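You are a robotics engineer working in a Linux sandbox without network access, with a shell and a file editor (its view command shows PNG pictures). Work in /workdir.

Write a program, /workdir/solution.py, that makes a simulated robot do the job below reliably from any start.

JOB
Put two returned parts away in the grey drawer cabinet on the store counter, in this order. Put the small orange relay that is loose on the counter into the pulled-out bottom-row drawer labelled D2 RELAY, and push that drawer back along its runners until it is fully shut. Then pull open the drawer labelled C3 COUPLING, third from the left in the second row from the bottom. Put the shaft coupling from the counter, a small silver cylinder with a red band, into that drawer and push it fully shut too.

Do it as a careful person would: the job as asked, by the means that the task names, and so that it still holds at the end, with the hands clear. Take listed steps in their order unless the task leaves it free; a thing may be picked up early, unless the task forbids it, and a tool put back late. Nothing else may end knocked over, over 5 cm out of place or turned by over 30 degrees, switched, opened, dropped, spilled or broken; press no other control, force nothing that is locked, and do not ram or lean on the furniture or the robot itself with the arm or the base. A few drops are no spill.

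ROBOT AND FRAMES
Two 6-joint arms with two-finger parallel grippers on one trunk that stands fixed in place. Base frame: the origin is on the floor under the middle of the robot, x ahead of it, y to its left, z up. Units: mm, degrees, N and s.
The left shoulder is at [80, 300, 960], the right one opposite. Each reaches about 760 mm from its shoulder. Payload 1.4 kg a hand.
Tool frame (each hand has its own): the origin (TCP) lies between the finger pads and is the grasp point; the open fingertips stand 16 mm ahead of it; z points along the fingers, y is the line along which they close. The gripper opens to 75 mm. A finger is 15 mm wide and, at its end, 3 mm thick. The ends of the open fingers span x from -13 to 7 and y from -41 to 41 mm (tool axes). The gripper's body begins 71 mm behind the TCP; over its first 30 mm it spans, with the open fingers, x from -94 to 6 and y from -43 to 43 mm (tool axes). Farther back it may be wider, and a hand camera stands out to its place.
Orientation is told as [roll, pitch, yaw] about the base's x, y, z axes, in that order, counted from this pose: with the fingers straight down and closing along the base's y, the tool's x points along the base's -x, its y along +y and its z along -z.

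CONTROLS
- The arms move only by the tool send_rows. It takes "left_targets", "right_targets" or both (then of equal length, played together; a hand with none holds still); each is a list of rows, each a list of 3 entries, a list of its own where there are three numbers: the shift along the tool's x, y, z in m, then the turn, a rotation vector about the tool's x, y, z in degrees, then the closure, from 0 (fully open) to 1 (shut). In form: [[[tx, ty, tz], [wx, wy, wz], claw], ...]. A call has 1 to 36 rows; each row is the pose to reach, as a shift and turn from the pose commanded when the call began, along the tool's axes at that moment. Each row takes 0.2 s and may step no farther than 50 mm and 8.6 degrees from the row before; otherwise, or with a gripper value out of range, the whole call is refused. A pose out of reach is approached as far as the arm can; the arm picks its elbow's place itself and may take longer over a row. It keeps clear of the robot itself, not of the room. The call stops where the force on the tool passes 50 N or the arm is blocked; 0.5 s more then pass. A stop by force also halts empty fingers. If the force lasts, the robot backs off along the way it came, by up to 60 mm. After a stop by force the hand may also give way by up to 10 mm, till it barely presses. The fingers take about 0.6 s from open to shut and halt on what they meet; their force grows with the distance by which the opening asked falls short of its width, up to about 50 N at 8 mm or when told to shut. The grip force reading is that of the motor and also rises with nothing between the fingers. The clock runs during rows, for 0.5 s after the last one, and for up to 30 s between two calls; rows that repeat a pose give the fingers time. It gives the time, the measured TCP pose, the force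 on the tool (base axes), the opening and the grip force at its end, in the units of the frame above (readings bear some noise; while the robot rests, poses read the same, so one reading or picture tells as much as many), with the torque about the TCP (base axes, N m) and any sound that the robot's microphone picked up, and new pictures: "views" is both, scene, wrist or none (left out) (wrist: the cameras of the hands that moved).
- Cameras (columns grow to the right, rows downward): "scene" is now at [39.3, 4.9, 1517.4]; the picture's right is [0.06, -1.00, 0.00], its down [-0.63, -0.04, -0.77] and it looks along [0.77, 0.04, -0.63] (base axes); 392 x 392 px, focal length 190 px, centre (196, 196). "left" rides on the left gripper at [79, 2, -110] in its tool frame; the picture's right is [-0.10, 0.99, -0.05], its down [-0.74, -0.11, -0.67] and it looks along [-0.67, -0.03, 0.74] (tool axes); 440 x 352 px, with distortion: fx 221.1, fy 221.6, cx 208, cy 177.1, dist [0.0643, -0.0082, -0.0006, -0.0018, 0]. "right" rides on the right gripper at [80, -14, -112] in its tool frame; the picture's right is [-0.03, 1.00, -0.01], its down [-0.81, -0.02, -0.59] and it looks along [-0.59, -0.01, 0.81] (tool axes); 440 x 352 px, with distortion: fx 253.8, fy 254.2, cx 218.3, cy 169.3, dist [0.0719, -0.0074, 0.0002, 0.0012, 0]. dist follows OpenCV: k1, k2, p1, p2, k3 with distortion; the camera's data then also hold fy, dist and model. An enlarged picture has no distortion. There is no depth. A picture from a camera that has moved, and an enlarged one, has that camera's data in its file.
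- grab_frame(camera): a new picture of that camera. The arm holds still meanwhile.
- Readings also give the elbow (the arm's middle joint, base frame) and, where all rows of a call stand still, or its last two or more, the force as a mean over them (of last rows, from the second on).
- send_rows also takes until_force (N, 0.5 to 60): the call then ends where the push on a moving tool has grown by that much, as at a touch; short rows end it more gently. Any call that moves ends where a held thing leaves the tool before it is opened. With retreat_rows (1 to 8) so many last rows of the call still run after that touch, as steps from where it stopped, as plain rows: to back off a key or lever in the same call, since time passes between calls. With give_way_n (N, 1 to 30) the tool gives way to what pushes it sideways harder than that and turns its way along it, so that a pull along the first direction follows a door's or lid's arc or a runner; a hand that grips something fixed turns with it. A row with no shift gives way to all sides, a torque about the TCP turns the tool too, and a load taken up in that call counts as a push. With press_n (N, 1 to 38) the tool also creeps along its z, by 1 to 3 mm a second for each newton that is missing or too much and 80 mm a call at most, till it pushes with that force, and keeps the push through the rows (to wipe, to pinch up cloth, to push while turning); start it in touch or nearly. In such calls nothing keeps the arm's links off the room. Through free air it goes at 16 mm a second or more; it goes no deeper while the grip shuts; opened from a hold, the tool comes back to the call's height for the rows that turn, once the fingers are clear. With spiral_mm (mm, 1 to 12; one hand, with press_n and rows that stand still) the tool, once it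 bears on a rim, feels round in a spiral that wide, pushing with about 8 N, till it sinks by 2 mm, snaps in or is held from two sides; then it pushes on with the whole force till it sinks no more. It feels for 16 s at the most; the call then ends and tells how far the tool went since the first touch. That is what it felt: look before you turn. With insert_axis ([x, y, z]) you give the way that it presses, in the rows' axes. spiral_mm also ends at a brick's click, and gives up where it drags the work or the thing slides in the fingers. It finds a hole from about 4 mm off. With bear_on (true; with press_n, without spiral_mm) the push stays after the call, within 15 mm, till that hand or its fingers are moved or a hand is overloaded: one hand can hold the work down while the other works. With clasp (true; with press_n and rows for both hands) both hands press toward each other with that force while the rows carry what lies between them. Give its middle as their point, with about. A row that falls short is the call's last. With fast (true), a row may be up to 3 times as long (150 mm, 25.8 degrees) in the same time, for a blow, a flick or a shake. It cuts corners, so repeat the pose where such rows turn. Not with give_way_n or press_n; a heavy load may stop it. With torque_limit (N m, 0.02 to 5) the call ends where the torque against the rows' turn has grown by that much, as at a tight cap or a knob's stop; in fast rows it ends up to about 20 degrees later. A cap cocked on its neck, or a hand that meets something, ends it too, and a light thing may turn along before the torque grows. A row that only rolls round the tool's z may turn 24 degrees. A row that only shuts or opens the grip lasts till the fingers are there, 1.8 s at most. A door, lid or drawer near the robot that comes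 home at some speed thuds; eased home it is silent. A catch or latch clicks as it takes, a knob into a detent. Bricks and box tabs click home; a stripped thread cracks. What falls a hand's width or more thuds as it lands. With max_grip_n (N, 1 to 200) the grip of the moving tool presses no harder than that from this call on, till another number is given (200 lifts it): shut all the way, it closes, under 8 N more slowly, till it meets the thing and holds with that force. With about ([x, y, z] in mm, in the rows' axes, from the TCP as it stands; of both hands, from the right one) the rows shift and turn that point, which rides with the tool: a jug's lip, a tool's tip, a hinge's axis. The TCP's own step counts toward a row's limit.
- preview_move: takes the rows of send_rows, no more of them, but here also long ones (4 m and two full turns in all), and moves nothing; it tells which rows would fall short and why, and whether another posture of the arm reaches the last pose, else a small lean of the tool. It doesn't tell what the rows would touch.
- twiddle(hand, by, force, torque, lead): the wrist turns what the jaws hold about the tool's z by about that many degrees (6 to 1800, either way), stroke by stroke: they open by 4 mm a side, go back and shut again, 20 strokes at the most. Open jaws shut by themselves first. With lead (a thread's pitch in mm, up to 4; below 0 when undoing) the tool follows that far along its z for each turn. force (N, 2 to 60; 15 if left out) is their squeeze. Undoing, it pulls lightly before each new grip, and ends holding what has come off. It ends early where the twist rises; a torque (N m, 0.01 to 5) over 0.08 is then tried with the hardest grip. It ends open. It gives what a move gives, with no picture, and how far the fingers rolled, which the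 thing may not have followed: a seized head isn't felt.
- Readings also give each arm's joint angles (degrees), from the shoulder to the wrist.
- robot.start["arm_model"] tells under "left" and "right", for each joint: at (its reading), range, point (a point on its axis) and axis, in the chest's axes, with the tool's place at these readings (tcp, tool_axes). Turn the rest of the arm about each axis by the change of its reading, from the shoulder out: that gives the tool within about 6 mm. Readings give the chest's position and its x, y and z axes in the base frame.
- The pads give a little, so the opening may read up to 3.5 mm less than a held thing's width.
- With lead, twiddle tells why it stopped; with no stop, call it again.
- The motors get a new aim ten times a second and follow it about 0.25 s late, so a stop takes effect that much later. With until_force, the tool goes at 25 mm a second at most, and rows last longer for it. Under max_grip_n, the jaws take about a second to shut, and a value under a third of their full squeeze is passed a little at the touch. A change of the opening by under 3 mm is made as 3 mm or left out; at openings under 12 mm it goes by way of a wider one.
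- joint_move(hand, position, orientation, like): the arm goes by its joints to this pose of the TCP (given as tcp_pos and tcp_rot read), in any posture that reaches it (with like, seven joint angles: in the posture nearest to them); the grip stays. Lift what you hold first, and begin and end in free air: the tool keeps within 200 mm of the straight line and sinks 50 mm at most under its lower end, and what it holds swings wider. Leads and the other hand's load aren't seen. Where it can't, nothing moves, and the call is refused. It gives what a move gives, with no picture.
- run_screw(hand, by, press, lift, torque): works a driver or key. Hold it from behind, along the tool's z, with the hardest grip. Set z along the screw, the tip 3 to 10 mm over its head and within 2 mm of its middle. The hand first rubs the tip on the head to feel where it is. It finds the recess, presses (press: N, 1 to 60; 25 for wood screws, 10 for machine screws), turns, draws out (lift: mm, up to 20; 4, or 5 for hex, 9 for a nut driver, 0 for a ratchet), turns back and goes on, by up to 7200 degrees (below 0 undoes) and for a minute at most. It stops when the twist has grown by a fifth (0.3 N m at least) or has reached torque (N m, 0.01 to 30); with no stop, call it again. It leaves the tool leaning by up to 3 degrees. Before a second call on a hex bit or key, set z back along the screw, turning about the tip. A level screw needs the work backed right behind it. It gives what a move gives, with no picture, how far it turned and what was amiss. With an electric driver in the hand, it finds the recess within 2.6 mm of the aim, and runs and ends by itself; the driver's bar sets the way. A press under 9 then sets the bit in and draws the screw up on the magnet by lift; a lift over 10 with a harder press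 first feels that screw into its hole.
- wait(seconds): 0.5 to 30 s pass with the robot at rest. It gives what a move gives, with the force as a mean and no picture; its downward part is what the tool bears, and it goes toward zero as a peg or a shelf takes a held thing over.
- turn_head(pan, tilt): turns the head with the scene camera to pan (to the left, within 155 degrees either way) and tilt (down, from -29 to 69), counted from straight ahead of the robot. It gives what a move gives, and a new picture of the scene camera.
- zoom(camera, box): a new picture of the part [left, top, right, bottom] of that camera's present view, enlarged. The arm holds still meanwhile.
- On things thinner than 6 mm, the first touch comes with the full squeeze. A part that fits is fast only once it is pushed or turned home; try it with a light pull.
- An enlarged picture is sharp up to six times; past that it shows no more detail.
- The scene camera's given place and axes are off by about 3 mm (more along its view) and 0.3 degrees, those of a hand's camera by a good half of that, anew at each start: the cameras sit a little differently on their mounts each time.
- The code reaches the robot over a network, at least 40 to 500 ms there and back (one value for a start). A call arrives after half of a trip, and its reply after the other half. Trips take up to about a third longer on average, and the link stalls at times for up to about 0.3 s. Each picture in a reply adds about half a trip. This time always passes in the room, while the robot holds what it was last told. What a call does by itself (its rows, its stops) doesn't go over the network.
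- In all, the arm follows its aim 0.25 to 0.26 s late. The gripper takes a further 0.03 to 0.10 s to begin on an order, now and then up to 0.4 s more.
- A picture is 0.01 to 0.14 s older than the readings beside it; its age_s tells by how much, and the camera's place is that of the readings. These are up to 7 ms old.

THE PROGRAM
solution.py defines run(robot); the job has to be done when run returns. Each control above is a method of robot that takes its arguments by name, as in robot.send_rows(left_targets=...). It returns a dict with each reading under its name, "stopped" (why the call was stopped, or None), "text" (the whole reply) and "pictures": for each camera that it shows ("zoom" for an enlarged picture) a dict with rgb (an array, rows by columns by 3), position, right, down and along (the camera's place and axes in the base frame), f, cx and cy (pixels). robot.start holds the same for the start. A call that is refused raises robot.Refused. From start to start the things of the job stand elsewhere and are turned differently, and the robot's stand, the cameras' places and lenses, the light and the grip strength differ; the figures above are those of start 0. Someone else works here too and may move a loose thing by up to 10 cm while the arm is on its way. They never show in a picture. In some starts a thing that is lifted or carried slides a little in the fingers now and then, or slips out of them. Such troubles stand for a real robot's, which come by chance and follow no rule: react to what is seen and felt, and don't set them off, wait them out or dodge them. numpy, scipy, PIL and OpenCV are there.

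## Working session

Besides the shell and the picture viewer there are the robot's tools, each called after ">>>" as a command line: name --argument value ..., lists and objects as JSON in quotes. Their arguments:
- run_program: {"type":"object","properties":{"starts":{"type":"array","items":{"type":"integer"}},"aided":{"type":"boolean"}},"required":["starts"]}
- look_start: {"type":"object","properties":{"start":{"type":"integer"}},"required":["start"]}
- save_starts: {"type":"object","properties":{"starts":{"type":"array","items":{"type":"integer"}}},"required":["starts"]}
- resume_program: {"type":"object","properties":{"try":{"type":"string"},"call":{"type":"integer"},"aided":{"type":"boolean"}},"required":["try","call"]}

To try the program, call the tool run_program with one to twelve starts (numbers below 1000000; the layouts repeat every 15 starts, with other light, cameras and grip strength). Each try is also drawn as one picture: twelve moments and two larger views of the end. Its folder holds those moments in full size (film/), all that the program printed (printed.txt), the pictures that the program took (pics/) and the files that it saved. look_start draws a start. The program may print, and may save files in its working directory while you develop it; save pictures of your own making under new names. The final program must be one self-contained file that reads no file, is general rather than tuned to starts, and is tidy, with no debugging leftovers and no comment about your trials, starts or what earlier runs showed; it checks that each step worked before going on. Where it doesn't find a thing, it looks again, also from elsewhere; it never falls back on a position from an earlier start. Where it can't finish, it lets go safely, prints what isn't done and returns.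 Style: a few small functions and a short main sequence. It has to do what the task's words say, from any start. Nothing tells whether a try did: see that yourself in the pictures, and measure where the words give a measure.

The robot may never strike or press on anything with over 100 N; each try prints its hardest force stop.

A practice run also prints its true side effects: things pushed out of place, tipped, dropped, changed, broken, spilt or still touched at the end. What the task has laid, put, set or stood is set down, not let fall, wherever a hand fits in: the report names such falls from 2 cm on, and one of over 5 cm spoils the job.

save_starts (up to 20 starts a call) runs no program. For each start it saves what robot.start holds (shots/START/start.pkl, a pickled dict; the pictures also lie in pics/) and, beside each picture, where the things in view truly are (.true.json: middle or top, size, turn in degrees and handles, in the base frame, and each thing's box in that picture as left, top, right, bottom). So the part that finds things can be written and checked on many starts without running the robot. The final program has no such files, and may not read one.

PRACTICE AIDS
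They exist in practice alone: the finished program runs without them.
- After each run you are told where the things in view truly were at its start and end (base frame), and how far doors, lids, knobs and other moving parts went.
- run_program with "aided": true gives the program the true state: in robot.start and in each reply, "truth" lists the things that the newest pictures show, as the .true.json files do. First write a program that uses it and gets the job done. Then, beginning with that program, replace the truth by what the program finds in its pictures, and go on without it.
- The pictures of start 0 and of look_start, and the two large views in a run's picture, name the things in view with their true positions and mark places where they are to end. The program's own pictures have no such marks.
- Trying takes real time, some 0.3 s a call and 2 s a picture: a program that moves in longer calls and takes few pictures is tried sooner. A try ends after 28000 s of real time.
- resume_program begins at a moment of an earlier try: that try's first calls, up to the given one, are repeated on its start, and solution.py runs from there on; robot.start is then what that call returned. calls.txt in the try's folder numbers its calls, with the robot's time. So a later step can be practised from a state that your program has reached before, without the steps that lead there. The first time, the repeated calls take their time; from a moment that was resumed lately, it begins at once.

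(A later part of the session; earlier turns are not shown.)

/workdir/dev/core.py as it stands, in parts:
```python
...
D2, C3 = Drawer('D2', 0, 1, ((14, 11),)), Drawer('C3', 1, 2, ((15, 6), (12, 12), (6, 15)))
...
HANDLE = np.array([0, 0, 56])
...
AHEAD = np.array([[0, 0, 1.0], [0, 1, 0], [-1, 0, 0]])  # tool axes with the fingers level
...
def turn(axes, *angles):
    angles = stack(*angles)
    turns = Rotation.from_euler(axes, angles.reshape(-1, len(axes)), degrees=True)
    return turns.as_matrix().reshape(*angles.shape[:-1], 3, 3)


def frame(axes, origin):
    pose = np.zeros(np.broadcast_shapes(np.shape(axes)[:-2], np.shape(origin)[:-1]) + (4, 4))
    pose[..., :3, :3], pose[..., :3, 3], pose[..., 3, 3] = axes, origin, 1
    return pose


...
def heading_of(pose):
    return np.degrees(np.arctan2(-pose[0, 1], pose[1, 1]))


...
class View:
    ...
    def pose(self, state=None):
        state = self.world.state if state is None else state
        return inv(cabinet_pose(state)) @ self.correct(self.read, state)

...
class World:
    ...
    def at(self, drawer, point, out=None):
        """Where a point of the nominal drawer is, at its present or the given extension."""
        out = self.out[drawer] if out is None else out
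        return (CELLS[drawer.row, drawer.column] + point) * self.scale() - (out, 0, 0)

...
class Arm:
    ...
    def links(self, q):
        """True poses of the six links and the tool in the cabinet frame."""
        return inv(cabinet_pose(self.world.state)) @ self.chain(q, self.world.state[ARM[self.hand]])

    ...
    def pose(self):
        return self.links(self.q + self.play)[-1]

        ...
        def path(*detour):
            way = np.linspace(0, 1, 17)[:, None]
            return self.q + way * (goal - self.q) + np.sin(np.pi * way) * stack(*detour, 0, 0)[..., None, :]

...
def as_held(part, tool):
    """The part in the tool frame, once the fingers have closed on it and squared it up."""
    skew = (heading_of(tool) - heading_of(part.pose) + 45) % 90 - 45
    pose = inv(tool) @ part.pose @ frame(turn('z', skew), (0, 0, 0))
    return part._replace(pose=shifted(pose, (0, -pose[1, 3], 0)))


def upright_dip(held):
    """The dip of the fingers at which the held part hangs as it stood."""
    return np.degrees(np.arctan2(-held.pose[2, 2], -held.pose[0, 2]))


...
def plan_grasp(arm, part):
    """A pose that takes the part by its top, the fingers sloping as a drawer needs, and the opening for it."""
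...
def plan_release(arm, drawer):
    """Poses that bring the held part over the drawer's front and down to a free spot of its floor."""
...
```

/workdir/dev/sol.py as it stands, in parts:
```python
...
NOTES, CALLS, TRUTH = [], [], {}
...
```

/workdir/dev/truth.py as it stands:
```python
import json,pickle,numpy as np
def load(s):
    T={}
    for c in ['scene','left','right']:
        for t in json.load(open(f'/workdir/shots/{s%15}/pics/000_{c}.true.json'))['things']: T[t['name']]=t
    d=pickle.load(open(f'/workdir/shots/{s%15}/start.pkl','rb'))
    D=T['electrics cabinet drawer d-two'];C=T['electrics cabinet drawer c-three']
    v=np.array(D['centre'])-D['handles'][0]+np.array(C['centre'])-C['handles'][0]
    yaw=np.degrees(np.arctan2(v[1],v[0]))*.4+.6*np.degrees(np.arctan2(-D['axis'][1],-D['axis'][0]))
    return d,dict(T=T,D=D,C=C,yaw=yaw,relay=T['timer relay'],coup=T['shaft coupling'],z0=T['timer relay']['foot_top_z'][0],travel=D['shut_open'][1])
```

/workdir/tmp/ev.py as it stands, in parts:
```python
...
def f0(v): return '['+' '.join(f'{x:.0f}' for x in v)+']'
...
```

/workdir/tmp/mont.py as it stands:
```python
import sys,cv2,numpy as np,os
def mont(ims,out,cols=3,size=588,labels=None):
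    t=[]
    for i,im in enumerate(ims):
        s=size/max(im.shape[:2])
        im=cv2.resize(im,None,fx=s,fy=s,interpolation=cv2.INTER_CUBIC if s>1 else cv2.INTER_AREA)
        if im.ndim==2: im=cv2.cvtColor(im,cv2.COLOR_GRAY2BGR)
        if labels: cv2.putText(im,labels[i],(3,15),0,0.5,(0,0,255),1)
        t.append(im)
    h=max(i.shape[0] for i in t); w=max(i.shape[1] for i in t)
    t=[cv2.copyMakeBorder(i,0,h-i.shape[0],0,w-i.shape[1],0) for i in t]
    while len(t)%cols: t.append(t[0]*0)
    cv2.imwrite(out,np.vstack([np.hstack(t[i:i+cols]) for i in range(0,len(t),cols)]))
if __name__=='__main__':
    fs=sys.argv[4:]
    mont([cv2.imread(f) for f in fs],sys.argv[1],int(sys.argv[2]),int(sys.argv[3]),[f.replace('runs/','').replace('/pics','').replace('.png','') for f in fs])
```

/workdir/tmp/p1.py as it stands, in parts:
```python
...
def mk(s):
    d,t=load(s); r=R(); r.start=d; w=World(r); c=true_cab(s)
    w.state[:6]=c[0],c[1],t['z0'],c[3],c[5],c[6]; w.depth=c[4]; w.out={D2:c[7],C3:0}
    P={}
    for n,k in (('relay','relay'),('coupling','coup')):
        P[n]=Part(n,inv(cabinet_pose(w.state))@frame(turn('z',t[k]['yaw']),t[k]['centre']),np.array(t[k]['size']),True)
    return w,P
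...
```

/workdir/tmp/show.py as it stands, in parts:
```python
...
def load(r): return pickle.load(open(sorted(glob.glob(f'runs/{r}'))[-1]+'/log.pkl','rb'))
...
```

```bash
cd /workdir && sed -n 621,1000p dev/core.py
```

```text
        note('look', lost=lost, hand=self.hand, q=self.q, picture=picture, prior=world.state, cov=world.cov.copy(), out=list(world.out.values()), depth=world.depth)  # dev
        if not lost:
            return view, world.refine(view, 8)
        wrist = stack(*np.mgrid[-12:12:0.5, -10:10:0.8, -5:6:5])
        states = np.tile(world.state, (wrist.size // 3, 1))
        states[:, errors][:, 3:6] += wrist.reshape(-1, 3)
        best = view.matches(states).reshape(4, -1).argmax(1)  # one for each band of the wrist's pitch
        note('lost', view.matches(states).reshape(4, -1).max(1), wrist.reshape(4, -1, 3)[range(4), best])  # dev
        return view, world.refine(view, 40, *states.reshape(4, -1, len(SPREAD))[range(4), best])

    def park(self):
        """Stand the arm clear of the work and of the head's view of it."""
        sights = stack(*np.transpose([(x, y, z) for y in range(-330, 200, 65) for x, z in
                                      ((-400, 0), (-280, 0), (-160, 30), (0, 56), (0, 220), (0, 400))]))
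        eye = (inv(cabinet_pose(self.world.state)) @ (*self.world.scene['position'], 1))[:3]
        sights = (sights - eye) / norm(sights - eye, axis=1, keepdims=True)

        def posture(outward, shoulder):
            return stack(self.side * outward, shoulder, -15 - shoulder, 55, 0, 0)

        def cost(outward, shoulder):
            centres, radii = self.spheres(posture(outward, shoulder), 75)
            centres, radii = centres[:, radii > 0] - eye, radii[radii > 0]
            aside = np.sqrt((centres ** 2).sum(-1) - (centres @ sights.T).max(-1).clip(0) ** 2) - radii
            return (cramped(self.gaps(posture(outward, shoulder), 75), 70) + lack(30, aside).sum(1) / 4
                    + abs(outward - 30) + 3 * abs(shoulder + 30) + 10)

        goal = posture(*cheapest(cost, (-15, 125), (-40, 35)))
        if abs(goal - self.q).max() > 6:
            self.travel(goal)

    def rise(self):
        """Lift the hand straight up from where it starts, which may be below the counter's edge."""
        x, y, z = self.chain(self.q)[-1][:3, 3]
        goal = frame(turn('y', 65) @ AHEAD, (x - 10, y, max(z, 1070)))
        self.move(inv(cabinet_pose(self.world.state)) @ goal, within=30, speed=150)


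# ---------------------------------------------------------------- plans

def lookout(arm, spot, dip):
    """Take the hand near that spot, turned to the middle of the cabinet."""
    def pose(x, y, z):
        return frame(turn('ZY', np.degrees(np.arctan2(-75 - y, 100 - x)), dip) @ AHEAD, stack(x, y, z))

    place = cheapest(lambda *p: arm.cost(pose(*p), 75, 60) + norm(stack(*p) - spot, axis=-1) + 10,
                     *((c - 150, c + 150) for c in spot))
    arm.travel(arm.joints(pose(*place))[0])


def hover(pose):
    """The pose from which a part on the counter is approached."""
    return shifted(pose, (0, 0, 25) - 60 * pose[..., :3, 2])


def as_held(part, tool):
    """The part in the tool frame, once the fingers have closed on it and squared it up."""
    skew = (heading_of(tool) - heading_of(part.pose) + 45) % 90 - 45
    pose = inv(tool) @ part.pose @ frame(turn('z', skew), (0, 0, 0))
    return part._replace(pose=shifted(pose, (0, -pose[1, 3], 0)))


def upright_dip(held):
    """The dip of the fingers at which the held part hangs as it stood."""
    return np.degrees(np.arctan2(-held.pose[2, 2], -held.pose[0, 2]))


def carrying(held, x, y, z, heading, dip):
    """The tool pose over x, y that has the held part's lowest point at height z."""
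    axes = turn('ZY', heading, dip) @ AHEAD
    return frame(axes, stack(x, y, z - (axes[..., 2, :] @ body(held).T).min(-1)))


def plan_grasp(arm, part):
    """A pose that takes the part by its top, the fingers sloping as a drawer needs, and the opening for it."""
    def pose(heading, dip):
        return frame(turn('ZY', heading, dip) @ AHEAD, (*part.pose[:2, 3], max(part.size[2] - 7, 19)))

    def cost(heading, dip, opening):
        skew = abs((heading - heading_of(part.pose) + 90) % 180 - 90) * (part.name == 'relay' or not part.standing)
        return (arm.cost(pose(heading, dip), opening, 15) + arm.cost(hover(pose(heading, dip)), opening, 20)
                + 0.5 * np.minimum(skew, 90 - skew) ** 2 + 0.7 * skew + 0.1 * (dip - 37) ** 2 + 10)

    for opening in (70, part.size[0] + 16):
        grasp = pose(*cheapest(lambda *p: cost(*p, opening), (-110, 110), (33, 90)))
        if arm.fits(grasp, opening) and arm.fits(hover(grasp), opening, 8):
            return grasp, opening
    return None, None


def plan_release(arm, drawer):
    """Poses that bring the held part over the drawer's front and down to a free spot of its floor."""
    opening = np.ptp(body(arm.held)[:, 1]) + 6
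    (entry, _, rim), floor = arm.world.at(drawer, (80, 0, 111)), arm.world.at(drawer, (0, 0, FLOOR))[2]

    def poses(x, y, heading, dip, fall):
        x, y, _ = arm.world.at(drawer, stack(x, y, 0)).T
        for height, back in ((rim - floor + 22, 1), (80, 0.5), (50, 0), (fall / 2 + 25, 0), (fall, 0)):
            flatter = dip - 0.15 * (height - fall)  # which keeps the higher poses within reach
            yield carrying(arm.held, x + back * np.minimum(entry - x, 0), y, floor + height, heading, flatter)

    def cost(x, y, heading, dip, fall):
        way = list(poses(x, y, heading, dip, fall))
        costs = [arm.cost(pose, opening, 9) for pose in way]
        landing = transform(way[-1], body(arm.held)) * (1, 1, 0) + (0, 0, floor + 20)
        return (np.max(costs, 0) + np.mean(costs, 0) + cramped(arm.world.gaps(landing), 4) / 5
                + 3 * fall + lack(fall, 13) + 0.2 * (dip - upright_dip(arm.held)) ** 2)

    zones = [cheapest(cost, (55, 90), (-45, 45), (-70, 70), (25, 75), (5, 45)),  # in front of the stock
             cheapest(cost, (90, 145), (-12, 12), (-60, 60), (12, 50), (5, 45)),  # between it
             cheapest(cost, (128, 160), sorted((10 * arm.side, 45 * arm.side)), (-50, 50), (3, 35), (5, 45))]  # behind
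    best = zones[cost(*np.transpose(zones)).argmin()]
    note('release', best, cost(*np.transpose(zones)), arm.joints(np.array(list(poses(*best))))[1], np.sort(arm.world.gaps(*arm.spheres(arm.joints(np.array(list(poses(*best))))[0], opening)).min(0))[:5], np.argsort(arm.world.gaps(*arm.spheres(arm.joints(np.array(list(poses(*best))))[0], opening)).min(0))[:5].tolist())  # dev
    return list(poses(*best))[::2]


# ---------------------------------------------------------------- actions

def ready_arm(world, drawer):
    """The arm nearer to the drawer, corrected by pictures of the cabinet."""
    handle = world.at(drawer, HANDLE, 0)
    arm = min(world.arms, key=lambda a: norm(a.links(a.q)[0, :3, 3] - handle))
    world.clear_view()
    fixes = 0
    for spot in ((-270, 90, 250), (-190, 130, 190), (-320, 40, 280), (-220, 0, 250)):
        lookout(arm, np.multiply(spot, (1, arm.side, 1)) + (0, handle[1], 0), 45)
        fixes += arm.look(lost=not fixes)[1]
        if fixes == 2:
            return arm
    raise Setback(f'the {arm.hand} camera does not show the cabinet')


def search(arm, name):
    """Look for a part from the head, then from the hand."""
    if part := arm.world.look_for(name):
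        return part
    for spot in product((-330, -220), (-230, 30), [190]):
        lookout(arm, spot, 75)
        if part := find_part(arm.look()[0], name):
            return part
    raise Setback(f'the {name} is not to be seen on the counter')


def pick(arm, part, grasp, opening):
    """Check from close by that the part is still there, take it and lift it."""
    arm.grip(opening)
    arm.travel(arm.joints(shifted(hover(grasp), (0, 0, 10)))[0])
    arm.move(hover(grasp))
    off = sight_part(arm.look()[0], part)
    if off is None:
        raise Setback(f'the {part.name} is no longer where it was seen')
    note('grasp', off, grasp[:3, 3], grasp[:3, 2], arm.joints(grasp)[0])  # dev
    grasp, part = shifted(grasp, off), part._replace(pose=shifted(part.pose, off))
    with arm.reaching(shifted(grasp, (0, 0, 20) - 15 * grasp[:3, 2]), grasp):
        arm.grip(0)
        note('gripped', arm.width, pose=arm.pose, state=arm.world.state)  # dev
        if not part.size[:2].min() - 7 < arm.width < part.size[:2].max() + 5:
            arm.grip(opening)
            raise Setback(f'the fingers did not close on the {part.name}')
        arm.held = as_held(part, arm.pose)


def release(arm, *poses):
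    """Carry the held part to the first pose, lower it through the others and let it go."""
    arm.travel(arm.joints(poses[0])[0])
    off = sight_part(arm.look()[0], arm.held._replace(pose=arm.pose @ arm.held.pose))
    note('inhand', off)  # dev
    if off is not None:
        poses = [shifted(pose, (*-off[:2].clip(-4, 4), max(-off[2], 0))) for pose in poses]
    arm.move(poses[0])
    with arm.reaching(*poses[1:]):
        note('letgo', arm.width, pose=arm.pose, state=arm.world.state, held=body(arm.held), goal=poses[-1], off=off, out=dict(zip('DC', arm.world.out.values())))  # dev
        arm.let_go()


def set_aside(arm):
    """Stand the held part on the counter, clear of where the drawers come out."""
    def pose(x, y, heading, z):
        return carrying(arm.held, x, y, z, heading, upright_dip(arm.held))

    def cost(x, *rest):
        return arm.cost(pose(x, *rest, 60), 70, 40) + arm.cost(pose(x, *rest, 10), 70, 30) + abs(x + 150) / 2

    with supposing(arm.world, C3, 1):
        spot = cheapest(cost, (-260, -100), (-340, 60), (-60, 60))
    release(arm, pose(*spot, 60), pose(*spot, 0))


@contextmanager
def supposing(world, drawer, share):
    """Plan as if the drawer stood out by that share of its travel."""
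    out, world.out[drawer] = world.out[drawer], share * TRAVEL * world.depth
    try:
        yield
    finally:
        world.out[drawer] = out


def slide(arm, drawer, target, effort=0):
    """Take the drawer by its handle, slide it to that extension and ease it on to its stop."""
    world, opening = arm.world, 50
    handle, stroke = world.at(drawer, HANDLE), stack(world.out[drawer] - target, 0, 0)

    def pose(dip, heading, roll, short):
        axes = turn('YZX', dip, heading, 90 * np.sign(roll)) @ AHEAD
        return frame(axes, handle - (short * axes.T[2]).T)

    def cost(dip, heading, roll, short):
        stops = (-45, 0, 0), stroke / 2, np.minimum(stroke, 3 - handle[0]), (0, 0, 0)
        return (sum(arm.cost(shifted(pose(dip, heading, roll, short), stop), opening, 16) for stop in stops)
                + 0.2 * (dip ** 2 + heading ** 2) + 3 * (short - 2) ** 2)

    with supposing(world, drawer, 0):
        plan = cheapest(cost, (-10, 45), (-40, 40), (-1, 1), (0, 9))
    touch = pose(*plan)
    note('slide', drawer.name, target, plan, *arm.joints(touch), *arm.joints(shifted(touch, stroke)))  # dev
    arm.grip(opening)
    arm.travel(arm.joints(shifted(touch, -70 * touch[:3, 2]))[0])
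    for back in (45, 25):
        arm.look()
        arm.move(shifted(touch, -back * touch[:3, 2]))
    try:
        arm.move(touch, within=2.5)
        arm.grip(0)
        note('handle', arm.width)  # dev
        if not 2 < arm.width < 14:
            raise Setback(f'the fingers did not close on the handle of {drawer.name}')
        arm.move(shifted(touch, stroke - stroke.clip(-5, 5)), within=np.inf, speed=50, until_force=35)
        arm.nudge(2.5 * np.sign(stroke), effort)
        arm.send(arm.q[None])
        world.out[drawer] = max(world.out[drawer] + touch[0, 3] - arm.pose[0, 3], 0.1)
    finally:
        arm.grip(opening)
        arm.move(shifted(arm.pose, -60 * touch[:3, 2]), within=20)


def pull_open(arm, drawer):
    world = arm.world
    for effort in EFFORTS:
        if world.measure(drawer) > 0.9 * TRAVEL * world.depth:
            world.depth = max(world.depth, world.out[drawer] / TRAVEL)
            return
        slide(arm, drawer, TRAVEL * world.depth, effort)
    raise Setback(f'{drawer.name} does not come out far enough')


def push_shut(arm, drawer):
    for effort in EFFORTS:
        if arm.world.measure(drawer) < 1:
            arm.world.out[drawer] = 0
            return
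        slide(arm, drawer, 0, effort)
    raise Setback(f'{drawer.name} does not go home')


def make_way(arm, drawer, name):
    """Move the part if the open drawer would keep the hand from it."""
    if not arm.held:
        part = search(arm, name)
        with supposing(arm.world, drawer, 1):
            grasp, opening = plan_grasp(arm, part)
            if opening and arm.fits(hover(grasp), opening, 15) and upright_dip(as_held(part, grasp)) < 55:
                return
        grasp, opening = plan_grasp(arm, part)
        if not opening:
            raise Setback(f'the hand cannot get at the {name}')
        pick(arm, part, grasp, opening)
    set_aside(arm)


def put_in(arm, drawer, name):
    """Take the part from the counter and stand it in the open drawer."""
    if not arm.held:
        if arm.world.holds(drawer, name):
            return
        pull_open(arm, drawer)
        part = search(arm, name)
        grasp, opening = plan_grasp(arm, part)
        if not opening:
            slide(arm, drawer, 0)
            make_way(arm, drawer, name)
            raise Setback(f'{drawer.name} was in the way of the {name}')
        pick(arm, part, grasp, opening)
    release(arm, *plan_release(arm, drawer))
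    if not arm.world.holds(drawer, name):
        raise Setback(f'the {name} is still on the counter')


def find_cabinet(world):
    pans = iter(np.add(world.robot.start['head pan, tilt'][0], (0, -20, 20, -50, 50, -5)).clip(-150, 150).tolist())
    persist(lambda: world.survey(next(pans)))


def persist(action, *arguments):
    """Do an action, beginning it again after each setback, a few times at most."""
    for tries_left in reversed(range(6)):
        try:
            return action(*arguments)
        except Setback as setback:
            if not tries_left:
                raise
            print(f'Trying again: {setback}.')
            note('SETBACK', str(setback))  # dev


def run(robot):
    world = World(robot)
    left_to_do = ['put the relay into D2', 'shut D2', 'put the coupling into C3', 'shut C3']
    try:
        for arm in world.arms:
            persist(arm.rise)
        find_cabinet(world)
        for name, drawer in (('relay', D2), ('coupling', C3)):
            arm = persist(ready_arm, world, drawer)
            if drawer is C3:
                persist(make_way, arm, drawer, name)
            persist(put_in, arm, drawer, name)
            left_to_do.pop(0)
            persist(push_shut, arm, drawer)
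            left_to_do.pop(0)
    except (Setback, robot.Refused) as reason:
        print(f'Stopped, as {reason}. Not done: {", ".join(left_to_do)}.')
        for arm in world.arms:
            with suppress(Setback, robot.Refused):
                if arm.held:
                    set_aside(arm)
                arm.park()
```

```bash
cd /workdir && ls runs | tail -8; grep -n "TROUBLE\|RESYNC\|SETBACK" runs/018_start131/notes.txt | cut -c1-500 | head -30; cat dev/hook_topple.py; cat dev/devlog.py; cat dev/build.sh
```

```text
017_start110
017_start111
017_start112
017_start116
017_start14
018_start102
018_start124
018_start131
36:57 SETBACK TEST toppled
131:157 RESYNC [-0.4 -0.2 -0.2 6.1 0.6 0.5]
132:158 TROUBLE t: 294.6
142:158 SETBACK right hand out of reach, approached as far as the arm can
145:159 TROUBLE t: 306.8
155:159 SETBACK right hand out of reach, approached as far as the arm can
158:160 RESYNC [0.3 -24.0 61.0 -47.8 -2.6 -0.1]
165:176 TROUBLE t: 345.1
175:176 SETBACK stopped in row 22 (right hand): the arm was blocked; the commanded pose is now the measured one
178:177 TROUBLE t: 359.0
188:177 SETBACK right hand out of reach, approached as far as the arm can
191:178 TROUBLE t: 369.7
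201:178 SETBACK right hand out of reach, approached as far as the arm can
204:179 TROUBLE t: 383.3
215:180 TROUBLE t: 393.9

_pick, _make_way, DONE = pick, make_way, set()
def pick(arm, part, grasp, opening):
    _pick(arm, part, grasp, opening)
    if part.name not in DONE:
        DONE.add(part.name); x, y = min(part.pose[0, 3], -250), part.pose[1, 3]
        p = carrying(arm.held, x, y, 8, heading_of(grasp) + (50 if part.name == 'relay' else -60), upright_dip(arm.held) + 58)
        arm.travel(arm.joints(shifted(p, (0, 0, 40)))[0]); arm.move(p); arm.held = None; arm.grip(70); arm.move(shifted(p, (0, 0, 60)))
        raise Setback('TEST toppled')
def make_way(*a):
    if 'mw' in DONE: _make_way(*a)
    DONE.add('mw')


import pickle, time, traceback
NOTES, CALLS, TRUTH = [], [], {}
def _fmt(v):
    if isinstance(v, (float, np.floating)): return f'{v:.2f}'
    if isinstance(v, np.ndarray): return '[' + ' '.join(f'{x:.1f}' if abs(x) > 1.3 or abs(x) < .7 else f'{x:.3f}' for x in v.ravel()) + ']'
    return str(v)
def note(*a, **k):
    if 'view' in k:
        v = k.pop('view'); k['rgb'] = v.rgb; k['px'] = v.bows(CELLS.reshape(-1, 3), k['state'])[0]
    if 'state' in k: k['state'] = k['state'].copy()
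    NOTES.append((len(CALLS), ' '.join(map(_fmt, a)), k, dict(TRUTH)))
    if ECHO: print(NOTES[-1][0], NOTES[-1][1])
ECHO = False
class Recorder:
    def __init__(self, robot): self._r, self.start, self.Refused = robot, robot.start, robot.Refused
    def __getattr__(self, name):
        def call(**k):
            r = getattr(self._r, name)(**k)
            CALLS.append((name, k, r))
            if r.get('truth'): TRUTH['now'] = r['truth']
            return r
        return call
_run = run
def run(robot):
    t = time.process_time()
    try:
        _run(Recorder(robot))
    except Exception:
        print(traceback.format_exc()[-900:])
    note('cpu', time.process_time() - t)
    open('notes.txt', 'w').write('\n'.join(f'{n[0]} {n[1]}' for n in NOTES) + '\n')
    pickle.dump(dict(start=robot.start, calls=CALLS, notes=NOTES), open('log.pkl', 'wb'))
cd /workdir
if [ "$1" = final ]; then grep -v '# dev$' dev/core.py > solution.py; else cat dev/core.py dev/devlog.py > solution.py; fi
cat dev/core.py dev/devlog.py > dev/sol.py
python3 dev/lint.py solution.py $1
```

```bash
cd /workdir && cat tmp/dr.py tmp/q2.py tmp/ev.py tmp/show.py; grep -h "TROUBLE" runs/*/notes.txt | cut -c1-330 | sort | uniq | head -40
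```

```text
import sys; sys.path[:0]=['dev','tmp']
from ev import *
L=load(sys.argv[1]); T,c=tframe(int(sys.argv[1].split('start')[1]))
R_=[tuple(map(int,a.split('-'))) for a in sys.argv[2:]]
for i,(n,k,r) in enumerate(L['calls'],1):
    if n=='send_rows' and any(a<=i<=b for a,b in R_):
        h='left' if 'left_targets' in k else 'right'; tr=r.get('truth') or []
        print(i,len(k[h+'_targets']),f"t{r['t']:.0f}",(T@(*r[h+'_tcp_pos'],1))[:3],'F',f0(T[:3,:3]@r[h+'_wrist_force']),r[h+'_grip_width'],*[f"{t['name'][-5:]}={t['now']}" for t in tr if t['name'].endswith(('ics cabinet drawer d-two','ics cabinet drawer c-three'))],
          *[f"{t['name'][6]}{f0((T@(*t['centre'],1))[:3])}t{t['tilt']}" for t in tr if t['name'] in('timer relay','shaft coupling')],r['stopped'] or '',[l for l in r['text'].split('\n') if 'sound' in l or 'heard' in l] or '')
import sys; sys.path[:0]=['dev','tmp']
from show import *
from sol import *
np.set_printoptions(precision=2,suppress=True,linewidth=170,sign=' ',floatmode='fixed')
class R: pass
def aims(L):
    r=R(); r.start=L['start']; w=World(r); A={a.hand:a for a in w.arms}
    cmd={h:a.chain(a.q)[-1] for h,a in A.items()}; out=[]
    for i,(n,k,rep) in enumerate(L['calls'],1):
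        if n!='send_rows': continue
        h='left' if 'left_targets' in k else 'right'; a=A[h]; rows=k[h+'_targets']
        P=np.array([cmd[h]@frame(Rotation.from_rotvec(r_[1],degrees=True).as_matrix(),np.array(r_[0])*1000) for r_ in rows])
        a0=a.joints(cmd[h])[0]; cmd[h]=P[-1]; q0=a.q; a.q=a.angles(rep[h+'_joint angles'])
        if rep['stopped'] or abs(a.joints(P[-1])[0]-a.q).max()>2.5 and len(rows)>8 and 'until_force' not in k: cmd[h]=a.chain(a.q)[-1]
        out.append((i,h,len(rows),a0,a.joints(P)[0],q0,a.q,np.array(rep[h+'_wrist_force'])))
    return out
if __name__=='__main__':
  for i,h,n,a0,a,q0,q,f in aims(load(sys.argv[1])):
    if int(sys.argv[2])<=i<=int(sys.argv[3]): print(i,h[0],n,'q',q[:4].round(0).astype(int),'daim',(a[-1]-a0)[:4],'dq',(q-q0)[:4],'aim-q',(a[-1]-q)[:5],f.round(0).astype(int))
"""ev.py runprefix : per-run summary with truth"""
import sys,glob; sys.path[:0]=['dev','tmp']
from q2 import *
from vis0 import true_cab
from truth import load as tl
np.set_printoptions(precision=1,suppress=True,linewidth=200,sign='-',floatmode='fixed')
def tframe(s):
    c=true_cab(s); return inv(frame(turn('z',c[3]),(c[0],c[1],tl(s)[1]['z0']))),c
def f0(v): return '['+' '.join(f'{x:.0f}' for x in v)+']'
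if __name__=='__main__':
  for d in sorted([d for a in sys.argv[1:] for d in glob.glob(f'runs/{a}'+('' if 'start' in a else '_*'))],key=lambda d:(d[:8],int(d.split('start')[1]))):
    s=int(d.split('start')[1]); L=load(d[5:]); T,c=tframe(s); o=[]
    for i,txt,k,tr in L['notes']:
        if txt.startswith('release'): rel=txt[8:txt.index(']')+1]
        if txt.startswith('grasp'): o.append(f'off{f0(map(float,txt[7:txt.index("]")].split()))}'); rel='aside'
        if txt.startswith('SETBACK'): o.append(f'!{i}:{txt[8:50]}')
        if txt.startswith('RESYNC'): o.append(f'!{i}:resync')
        if txt.startswith('letgo'):
            off=k.get('off'); o.append('in'+(f0(off) if off is not None else 'NONE')); off=0 if off is None else off
            want=transform(k['goal'],k['held']).mean(0)+off; est=transform(k['pose'],k['held']).mean(0)+off
            P=[((T@(*t['centre'],1))[:3],t) for t in tr.get('now',[]) if t['name'] in('timer relay','shaft coupling')]
            if P:
                p,t=min(P,key=lambda p:norm(p[0]-want)); o.append(f'{i}:{f0(map(float,rel[1:-1].split())) if rel!="aside" else rel} err{f0(p-want)} servo{f0(est-want)} t{t["tilt"]}')
            else: o.append(f'{i}:{f0(map(float,rel[1:-1].split())) if rel!="aside" else rel} servo{f0(est-want)}')
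    print(d[5:],len(L['calls']),*o,sep=' ')
"""show.py run_dir call_numbers... : pictures of those calls (1-based), with handle overlay where refined"""
import sys,pickle,cv2,numpy as np,glob; sys.path[:0]=['dev','tmp']
from mont import mont
def load(r): return pickle.load(open(sorted(glob.glob(f'runs/{r}'))[-1]+'/log.pkl','rb'))
def pic(L,n):
    for i,txt,k,_ in L['notes']:
        if i==n and 'rgb' in k:
            z=2 if len(k['rgb'])<500 else 1
            im=cv2.resize(k['rgb'][:,:,::-1].copy(),None,fx=z,fy=z,interpolation=cv2.INTER_CUBIC)
            for p in np.clip(((k['px']+.5)*z-.5)*16,-1e6,1e6).astype(int): cv2.circle(im,tuple(map(int,p)),24,(0,255,0),-1,cv2.LINE_AA,4)
            return im
    return list(L['calls'][n-1][2]['pictures'].values())[0]['rgb'][:,:,::-1].copy()
if __name__=='__main__':
    ims=[];lab=[]
    for a in sys.argv[1:]:
        if 'start' in a: L=load(a); r=a
        else: ims.append(pic(L,int(a))); lab.append(r+' '+a)
    mont(ims,'tmp/a.png',min(3,len(ims)),560,lab)
106 TROUBLE t: 235.4
122 TROUBLE t: 236.1
123 TROUBLE t: 268.6
133 TROUBLE t: 317.1
134 TROUBLE t: 257.3
146 TROUBLE t: 348.9
147 TROUBLE t: 279.9
158 TROUBLE t: 294.6
159 TROUBLE t: 306.8
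160 TROUBLE t: 302.7
169 TROUBLE t: 360.3
170 TROUBLE t: 334.9
170 TROUBLE t: 339.3
171 TROUBLE t: 336.1
172 TROUBLE t: 312.3
172 TROUBLE t: 324.5
174 TROUBLE t: 399.5
176 TROUBLE t: 345.1
177 TROUBLE t: 359.0
178 TROUBLE t: 369.7
179 TROUBLE t: 383.3
180 TROUBLE t: 393.9
184 TROUBLE t: 346.3
189 TROUBLE t: 345.8
189 TROUBLE t: 435.6
197 TROUBLE t: 451.0
25 TROUBLE t: 39.7
26 TROUBLE t: 44.5
27 TROUBLE t: 48.4
28 TROUBLE t: 52.0
29 TROUBLE t: 55.5
30 TROUBLE t: 59.3
33 TROUBLE t: 59.6
34 TROUBLE t: 65.1
35 TROUBLE t: 69.2
36 TROUBLE t: 73.7
37 TROUBLE t: 77.9
38 TROUBLE t: 82.2
62 TROUBLE t: 110.2
94 TROUBLE t: 172.0
```

```bash
cd /workdir && export OMP_NUM_THREADS=1 && sh dev/build.sh && PYTHONPATH=tmp:dev python3 - <<'E'
from show import *
L=load('018_start131')
for i in (157,158,159):
    n,k,r=L['calls'][i-1]
    print(i,n,{a:(len(b) if isinstance(b,list) else b) for a,b in k.items()})
    print(r['text'])
print(L['start']['arm_model']['right'])
E
python3 tmp/q2.py 018_start131 154 161
```

```text
154 r 2 q [31 33 -2  0] daim [ 0.00  0.00  0.00  0.00] dq [ 0.00  0.00  0.10  0.10] aim-q [ 0.17  0.49  0.17 -0.04 -0.08] [-1 -1  2]
155 r 9 q [31 29 -2  6] daim [-0.54 -5.75 -1.45  4.97] dq [-0.30 -3.50 -1.00  6.00] aim-q [-0.07 -1.75 -0.29 -1.08 -0.04] [ 1  0 -4]
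156 r 11 q [ 31  20   2  11] daim [-0.36 -9.12  5.61  4.71] dq [-0.30 -9.50  5.00  4.30] aim-q [-0.14 -1.37  0.32 -0.67  0.07] [ 4  4 -2]
157 r 31 q [ 29  60 -64  82] daim [ -2.42  40.90 -67.32  77.87] dq [ -2.20  39.70 -66.80  71.10] aim-q [-0.35 -0.17 -0.20  6.10  0.61] [-1  1 -2]
158 r 7 q [ 28  56 -55  82] daim [-0.18  3.45  0.35  6.00] dq [-0.30 -3.80  9.20  0.10] aim-q [ 0.12  7.25 -8.85  5.90 -2.13] [ 3  3  4]
159 r 36 q [ 36  50 -72  81] daim [  0.10 -27.46  27.07 -92.47] dq [  7.70  -6.10 -16.60  -0.70] aim-q [ -7.48 -14.11  34.81 -85.86   2.51] [ 3  2 -1]
160 r 30 q [ 21  61 -89  25] daim [ -14.34   -9.63   36.52 -100.51] dq [-14.60  11.00 -17.50 -56.30] aim-q [  0.26 -24.02  60.95 -47.76  -2.63] [-2  0 -1]Traceback (most recent call last):
  File "<stdin>", line 1, in <module>
  File "/workdir/tmp/show.py", line 2, in <module>
    import sys,pickle,cv2,numpy as np,glob; sys.path[:0]=['dev','tmp']
    ^^^^^^^^^^^^^^^^^^^^^^^^^^^^^^^^^^^^^^
ModuleNotFoundError: No module named 'cv2'
```

```bash
cd /workdir && export OMP_NUM_THREADS=1 && echo $PYTHONPATH && python3 - <<'E'
import sys; sys.path[:0]=['tmp','dev']
from show import *
L=load('018_start131')
for i in (157,158,159):
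    n,k,r=L['calls'][i-1]
    print(i,n,{a:(len(b) if isinstance(b,list) else b) for a,b in k.items()})
    print('\n'.join(l for l in r['text'].split('\n') if not l.startswith(('left','chest','head','truth')))[:900])
print(L['start']['arm_model']['right'])
E
```

```text
157 send_rows {'right_targets': 31}
t: 292.7
right_tcp_pos: [490.5, -10.0, 937.7]
right_tcp_rot: [13.0, -3.7, -29.1]
right_wrist_force: [-0.9, 1.0, -2.1]
right_moment: [0.33, -0.67, 0.04]
right_grip_width: 33.1
right_gripper_force: 31.6
right_joint angles: [28.6, 59.5, 0.0, 25.7, 81.9, 86.1, 57.8]
right_elbow: [276.9, -181.2, 1093.9]
right joints allow a turn about the tool's z of: [60.0, 0.0]
158 send_rows {'right_targets': 7}
t: 294.6
right_tcp_pos: [465.9, -17.4, 930.2]
right_tcp_rot: [9.7, 1.8, -30.0]
right_wrist_force: [3.2, 2.9, 4.0]
right_moment: [0.27, -0.36, 0.01]
right_grip_width: 33.1
right_gripper_force: 31.6
right_joint angles: [28.3, 55.7, 0.0, 34.9, 82.0, 83.4, 58.9]
right_elbow: [270.0, -186.9, 1108.9]
right hand out of reach, approached as far as the arm can: row 6 (row 6: joint 4 at its end (1 is at the shoulder); short by 4.0 mm and 2.0 degrees)
right joints allow a turn about the tool's z of: [50.0, 0.0]
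159 send_rows {'right_targets': 36}
t: 306.8
right_tcp_pos: [451.7, 47.2, 1061.1]
right_tcp_rot: [27.5, -15.5, -14.7]
right_wrist_force: [3.3, 2.4, -1.0]
right_moment: [0.14, -0.24, -0.05]
right_grip_width: 33.1
right_gripper_force: 31.1
right_joint angles: [36.0, 49.6, 0.0, 18.3, 81.3, 83.7, 48.6]
right_elbow: [238.9, -169.8, 1131.0]
right hand out of reach, approached as far as the arm can: row 16 (row 16: joint 4 at its end (1 is at the shoulder); short by 12.0 mm and 2.0 degrees)
right joints allow a turn about the tool's z of: [0.0, 0.0]
{'at': [0.36, 7.8, 0.0, 118.24, 53.1, 89.74, -0.29], 'range': [[-148.0, 173.0], [-88.0, 118.0], [0.0, 0.0], [2.0, 175.0], [-88.0, 88.0], [2.0, 178.0], [-118.0, 118.0]], 'point': [[60.0, -300.0, -40.9], [80.0, -299.8, 0.0], [80.0, -299.8, 0.0], [115.8, -299.6, 261.6], [349.2, -298.2, 165.9], [389.8, -297.9, 92.5], [350.9, -298.0, 56.6]], 'axis': [[0.0, 0.0, 1.0], [-0.0063, 1.0, 0.0], [0.0, 0.0, 0.0], [-0.0063, 1.0, 0.0], [-0.0063, 1.0, 0.0], [-0.9999, -0.0063, -0.0149], [0.0149, 0.0047, -0.9999]], 'slides': [False, False, False, False, False, False, False], 'tcp': [308.8, -297.9, -75.0], 'tool_axes': [[-0.9998, -0.0113, -0.0149], [-0.0114, 0.9999, 0.0045], [0.0149, 0.0047, -0.9999]]}
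```

```bash
cd /workdir && cat tmp/mc.py; echo ------; cat tmp/p1.py; echo -----; cat tmp/truth.py; echo ----; cat tmp/vis0.py | head -40; ls shots | wc -l; ls shots | tr '\n' ' '; cat tmp/ed.py
```

```text
import sys; sys.path[:0]=['dev','tmp']
from p1 import *
from ev import f0
def case(i):
    rng=np.random.default_rng(i); s=i%15; w,P=mk(s); n,dr=(('relay',D2),('coupling',C3))[i//15%2]
    if dr is C3: w.out={D2:0,C3:150*w.depth}
    w.loose={'coupling':P['coupling']} if dr is D2 else {}
    arm=min(w.arms,key=lambda a:norm(a.links(a.q)[0,:3,3]-w.at(dr,HANDLE,0))); p=P[n]
    k=rng.integers(1,len(SIZES[n])) if i//30%2 else 0; size=np.array(SIZES[n][k])*w.scale().mean()
    while 1:
        a=rng.uniform(0,7); xy=p.pose[:2,3]+(rng.uniform(0,60) if k else rng.uniform(50,100))*np.array([np.cos(a),np.sin(a)])
        q=Part(n,frame(turn('z',rng.uniform(0,180)),(*xy,size[2]/2)),size,k==0)
        if xy[0]>min(-350,p.pose[0,3]-20) and w.gaps(body(q))[1:].min()>8: return w,arm,dr,q
def one(i):
    w,arm,dr,q=case(i); g,op=plan_grasp(arm,q); txt=f'{i} L{i%15} {q.name[0]} {"st" if q.standing else "ly"} {f0(q.pose[:2,3])} y{heading_of(q.pose):.0f}'
    if not op: return txt+' NOGRASP',1
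    arm.held=as_held(q,g); sk=(heading_of(g)-heading_of(q.pose)+90)%180-90; ud=upright_dip(arm.held)
    ps=np.array(plan_release(arm,dr)); qq,sp=arm.joints(ps); gap=arm.gaps(qq,np.ptp(body(arm.held)[:,1])+6).min()
    b=[float(x) for x in NOTES[-1][1].split('[')[1].split(']')[0].split()]
    skew=min(abs(sk),90-abs(sk))*(q.name=='relay' or not q.standing)
    return txt+f' skew{sk:.0f} dip{ud:.0f} {f0(b)} gap{gap:.0f} spare{sp.min():.0f}',int(gap<3.3 or sp.min()<3 or b[4]>38 or skew>15 or ud>55)
if __name__=='__main__':
    from multiprocessing import Pool
    o=Pool(2).map(one,eval(sys.argv[1]),1); print(*[t for t,b in o if b or len(o)<25],len(o),sep='\n')
------
import sys,time; sys.path[:0]=['dev','tmp']
import sol; from sol import *
from vis0 import true_cab
from truth import load
class R: pass
def mk(s):
    d,t=load(s); r=R(); r.start=d; w=World(r); c=true_cab(s)
    w.state[:6]=c[0],c[1],t['z0'],c[3],c[5],c[6]; w.depth=c[4]; w.out={D2:c[7],C3:0}
    P={}
    for n,k in (('relay','relay'),('coupling','coup')):
        P[n]=Part(n,inv(cabinet_pose(w.state))@frame(turn('z',t[k]['yaw']),t[k]['centre']),np.array(t[k]['size']),True)
    return w,P
def one(s):
    w,P=mk(s); o=[]
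    for n,dr,sk in (('relay',D2,0),('relay',D2,90),('coupling',C3,0)):
        if dr is C3: w.out={D2:0,C3:150*w.depth}
        w.loose={'coupling':P['coupling']} if dr is D2 else {}
        arm=min(w.arms,key=lambda a:norm(a.links(a.q)[0,:3,3]-w.at(dr,HANDLE,0)))
        p=P[n]; arm.held=as_held(p,frame(turn('ZY',heading_of(p.pose)+sk,37)@AHEAD,(*p.pose[:2,3],p.size[2]-3)))
        t=time.time(); plan_release(arm,dr); arm.held=None
        o.append(f'{s} {n[0]}{sk} {arm.hand[0]} {NOTES[-1][1][8:]} {time.time()-t:.0f}s')
    return '\n'.join(o)
if __name__=='__main__':
    from multiprocessing import Pool
    print('\n'.join(Pool().map(one,range(15))))
-----
----
40
0 1 10 1005 11 12 13 14 15 16 17 18 19 2 20 21 22 23 24 25 26 27 28 29 3 30 31 32 33 34 35 36 4 40 5 50006 6 7 8 9 def edit(*pairs, f='/workdir/dev/core.py'):
    s=open(f).read()
    for a,b in zip(pairs[::2],pairs[1::2]):
        assert s.count(a)==1,(s.count(a),a)
        s=s.replace(a,b)
    open(f,'w').write(s)
    import os; os.system('sh /workdir/dev/build.sh')cat: tmp/truth.py: No such file or directory
cat: tmp/vis0.py: No such file or directory
```

```bash
cd /workdir && export OMP_NUM_THREADS=1 && python3 - <<'E'
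import sys,glob; sys.path[:0]=['tmp','dev']
from show import *
np.set_printoptions(precision=1,suppress=True,linewidth=200)
for d in sorted(glob.glob('runs/01[678]_*')):
    L=load(d[5:]); st=[k['state'] for _,_,k,_ in L['notes'] if 'state' in k]
    if st: print(d, st[-1][12:18], st[-1][24:30])
E
```

```text
Traceback (most recent call last):
  File "<stdin>", line 5, in <module>
  File "/workdir/tmp/show.py", line 4, in load
    def load(r): return pickle.load(open(sorted(glob.glob(f'runs/{r}'))[-1]+'/log.pkl','rb'))
                                    ~~~~^^^^^^^^^^^^^^^^^^^^^^^^^^^^^^^^^^^^^^^^^^^^^^^^^^^^
FileNotFoundError: [Errno 2] No such file or directory: 'runs/016_start14/log.pkl'
```

```bash
cd /workdir && export OMP_NUM_THREADS=1 && cat dev/truth.py; sed -n 1,30p dev/vis0.py; python3 - <<'E'
import sys,glob; sys.path[:0]=['tmp','dev']
from show import *
np.set_printoptions(precision=1,suppress=True,linewidth=200)
for d in sorted(glob.glob('runs/01[78]_*/log.pkl')):
    L=load(d[5:-8]); st=[k['state'] for _,_,k,_ in L['notes'] if 'state' in k]
    if st: print(d[5:-8], st[-1][12:18], st[-1][24:30])
E
cat > tmp/arms.py <<'E'
import sys; sys.path[:0]=['dev','tmp']
from p1 import *
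from ev import f0
def one(s):
    w,P=mk(s); o=[]
    for n,dr in (('relay',D2),('coupling',C3)):
        if dr is C3: w.out={D2:0,C3:150*w.depth}
        w.loose={'coupling':P['coupling']} if dr is D2 else {}
        d=[norm(a.links(a.q)[0,:3,3]-w.at(dr,HANDLE,0)) for a in w.arms]; d2=[norm(a.links(a.q)[0,:3,3]-w.at(dr,HANDLE)) for a in w.arms]
        if abs(d[0]-d[1])>90: continue
        t=f'{s} {dr.name} shut{f0(d)} open{f0(d2)}'
        for arm in w.arms:
            p=P[n]; g,op=plan_grasp(arm,p); ud=upright_dip(as_held(p,g)) if op else -1
            arm.held=as_held(p,frame(turn('ZY',heading_of(p.pose),37)@AHEAD,(*p.pose[:2,3],p.size[2]-7)))
            plan_release(arm,dr); arm.held=None; x=NOTES[-1][1].split('[')
            t+=f' | {arm.hand[0]} dip{ud:.0f} {f0(map(float,x[1].split("]")[0].split()))} c{min(map(float,x[2].split("]")[0].split())):.0f}'
        o.append(t)
    return '\n'.join(o)
if __name__=='__main__':
    from multiprocessing import Pool
    print('\n'.join(filter(None,Pool(2).map(one,range(37),1))))
E
time python3 tmp/arms.py
```

```text
import json,pickle,numpy as np
def load(s):
    T={}
    for c in ['scene','left','right']:
        for t in json.load(open(f'/workdir/shots/{s%15}/pics/000_{c}.true.json'))['things']: T[t['name']]=t
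    d=pickle.load(open(f'/workdir/shots/{s%15}/start.pkl','rb'))
    D=T['electrics cabinet drawer d-two'];C=T['electrics cabinet drawer c-three']
    v=np.array(D['centre'])-D['handles'][0]+np.array(C['centre'])-C['handles'][0]
    yaw=np.degrees(np.arctan2(v[1],v[0]))*.4+.6*np.degrees(np.arctan2(-D['axis'][1],-D['axis'][0]))
    return d,dict(T=T,D=D,C=C,yaw=yaw,relay=T['timer relay'],coup=T['shaft coupling'],z0=T['timer relay']['foot_top_z'][0],travel=D['shut_open'][1])
import cv2, numpy as np, pickle
from scipy.ndimage import map_coordinates
from scipy.optimize import least_squares
from kin import *

class View:
    def __init__(self, p):
        self.rgb = np.ascontiguousarray(p['rgb'])
        self.f = np.array([p['f'], p.get('fy', p['f'])]); self.c = np.array([p['cx'], p['cy']]) - 0.5
        if p.get('dist') is not None:
            K = np.array([[self.f[0],0,self.c[0]],[0,self.f[1],self.c[1]],[0,0,1]])
            self.rgb = cv2.undistort(self.rgb, K, np.array(p['dist'], float))
        self.T = frame(Rot.from_matrix(np.array([p['right'], p['down'], p['along']]).T).as_matrix(), p['position'])
        self.grey = cv2.GaussianBlur(self.rgb.astype(np.float32).mean(2), (0,0), 0.6)
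    def project(self, X, T=None):
        T = self.T if T is None else T
        d = (np.asarray(X, float) - T[:3,3]) @ T[:3,:3]
        z = np.maximum(d[...,2:], 1)
        return d[...,:2] / z * self.f + self.c, z[...,0]
    def ray(self, uv):
        uv = (np.asarray(uv, float) - self.c) / self.f
        return np.concatenate([uv, np.ones_like(uv[...,:1])], -1) @ self.T[:3,:3].T
    def sample(self, im, uv):
        return map_coordinates(im, [uv[...,1], uv[...,0]], order=1, cval=0)

def bow(shape):
    # shape: v of the leg at u=9, 14, 19; u of the bar at v=16
    a, b, c, d = shape
    P = np.array([[19,-c,0],[14,-b,0],[9,-a,0],[d,-16,0],[0,-8,0],[0,0,0],[0,8,0],[d,16,0],[9,a,0],[14,b,0],[19,c,0.]])
    t = np.array([[1,-.3,0]]*3+[[0,1,0]]*5+[[1,.3,0]]*3)
017_start100 [ 0.5 -0.8  1.5 -2.  -0.2  5.2] [ 0.  0. -0.  0.  0.  0.]
017_start102 [-0.2  0.6 -0.1  7.   2.2 -1. ] [ 0.  0. -0. -0.  0.  0.]
017_start104 [-0.  0. -0. -0. -0. -0.] [-0.7 -0.4 -0.   2.8  3.3 -3.3]
017_start105 [-0. -0. -0. -0.  0.  0.] [0.  0.1 0.2 0.9 0.7 0. ]
017_start106 [ 0.  0. -0. -0.  0.  0.] [-0.2 -0.2  0.7  0.7  2.7  1.5]
017_start108 [ 0.  0.  0.  0. -0. -0.] [ 0.  -0.3  0.9  1.4 -1.3 -4.2]
017_start109 [-0.  0. -0. -0. -0. -0.] [-0.1  0.   0.1 -0.9  0.1 -2.5]
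017_start110 [ 0.  0. -0.  0. -0. -0.] [-0.8  0.2 -0.1  0.1  2.4  1. ]
017_start111 [ 0.  0. -0. -0.  0.  0.] [-0.1  1.2  0.2  1.6  1.5 -0.2]
017_start112 [-0.1 -0.  -0.5 -0.9  0.2  2.4] [-0.1 -0.3  0.5  0.2  0.3  1.1]
017_start116 [-0.3  0.4 -0.  -4.   2.1  0.5] [-0. -0.  0. -0. -0. -0.]
017_start14 [ 0.  0.  0.  0.  0. -0.] [-0.6 -0.4  0.2  2.1  3.4 -3.6]
018_start102 [-0. -0. -0. -0. -0. -0.] [-0.  -0.3 -0.1 -2.7 -0.9 -1.3]
018_start124 [ 0.  0.  0. -0.  0. -0.] [-0.2 -0.3 -0.2 -0.2  0.2 -2.5]
018_start131 [-0.5  0.7 -0.8 -3.9  2.4  0.3] [-0.1 -0.7 -0.9  7.   0.1 -0.8]
0 D2 shut[716 710] open[582 569] | l dip37 [133 12 -41 26 16] c122 | r dip37 [133 -11 40 26 16] c116
1 D2 shut[709 688] open[586 566] | l dip36 [126 1 0 32 16] c106 | r dip37 [126 -0 0 35 16] c102
2 D2 shut[699 669] open[579 554] | l dip37 [127 0 0 33 17] c87 | r dip38 [127 -0 -0 34 17] c88
4 D2 shut[775 753] open[651 619] | l dip39 [141 38 -27 10 34] c773 | r dip46 [137 -20 15 16 25] c363
7 C3 shut[746 714] open[619 582] | l dip37 [139 33 -32 8 37] c904 | r dip37 [135 -11 36 15 30] c531
8 D2 shut[693 655] open[571 535] | l dip37 [133 3 -19 30 16] c119 | r dip41 [126 -0 0 35 16] c99
9 D2 shut[681 608] open[574 497] | l dip61 [120 -0 -0 33 16] c97 | r dip37 [120 0 0 33 17] c96
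11 C3 shut[749 769] open[626 632] | l dip37 [140 40 -30 6 39] c1004 | r dip37 [56 -44 13 25 12] c68888
12 D2 shut[684 650] open[564 538] | l dip38 [118 -2 -0 32 16] c91 | r dip39 [118 -2 -0 32 16] c92
13 D2 shut[714 694] open[589 577] | l dip38 [118 -0 -0 31 16] c126 | r dip50 [118 -1 0 32 16] c119
14 D2 shut[658 633] open[550 523] | l dip49 [126 -0 0 29 15] c118 | r dip38 [126 -0 -0 30 16] c119
15 D2 shut[716 710] open[582 569] | l dip37 [133 12 -41 26 16] c122 | r dip37 [133 -11 40 26 16] c116
16 D2 shut[709 688] open[586 566] | l dip36 [126 1 0 32 16] c106 | r dip37 [126 -0 0 35 16] c102
17 D2 shut[699 669] open[579 554] | l dip37 [127 0 0 33 17] c87 | r dip38 [127 -0 -0 34 17] c88
19 D2 shut[775 753] open[651 619] | l dip39 [141 38 -27 10 34] c773 | r dip46 [137 -20 15 16 25] c363
22 C3 shut[746 714] open[619 582] | l dip37 [139 33 -32 8 37] c904 | r dip37 [135 -11 36 15 30] c531
23 D2 shut[693 655] open[571 535] | l dip37 [133 3 -19 30 16] c119 | r dip41 [126 -0 0 35 16] c99
24 D2 shut[681 608] open[574 497] | l dip61 [120 -0 -0 33 16] c97 | r dip37 [120 0 0 33 17] c96
26 C3 shut[749 769] open[626 632] | l dip37 [140 40 -30 6 39] c1004 | r dip37 [56 -44 13 25 12] c68888
27 D2 shut[684 650] open[564 538] | l dip38 [118 -2 -0 32 16] c91 | r dip39 [118 -2 -0 32 16] c92
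28 D2 shut[714 694] open[589 577] | l dip38 [118 -0 -0 31 16] c126 | r dip50 [118 -1 0 32 16] c119
29 D2 shut[658 633] open[550 523] | l dip49 [126 -0 0 29 15] c118 | r dip38 [126 -0 -0 30 16] c119
30 D2 shut[716 710] open[582 569] | l dip37 [133 12 -41 26 16] c122 | r dip37 [133 -11 40 26 16] c116
31 D2 shut[709 688] open[586 566] | l dip36 [126 1 0 32 16] c106 | r dip37 [126 -0 0 35 16] c102
32 D2 shut[699 669] open[579 554] | l dip37 [127 0 0 33 17] c87 | r dip38 [127 -0 -0 34 17] c88
34 D2 shut[775 753] open[651 619] | l dip39 [141 38 -27 10 34] c773 | r dip46 [137 -20 15 16 25] c363
real	2m21.623s
user	4m27.988s
sys	0m11.838s
```

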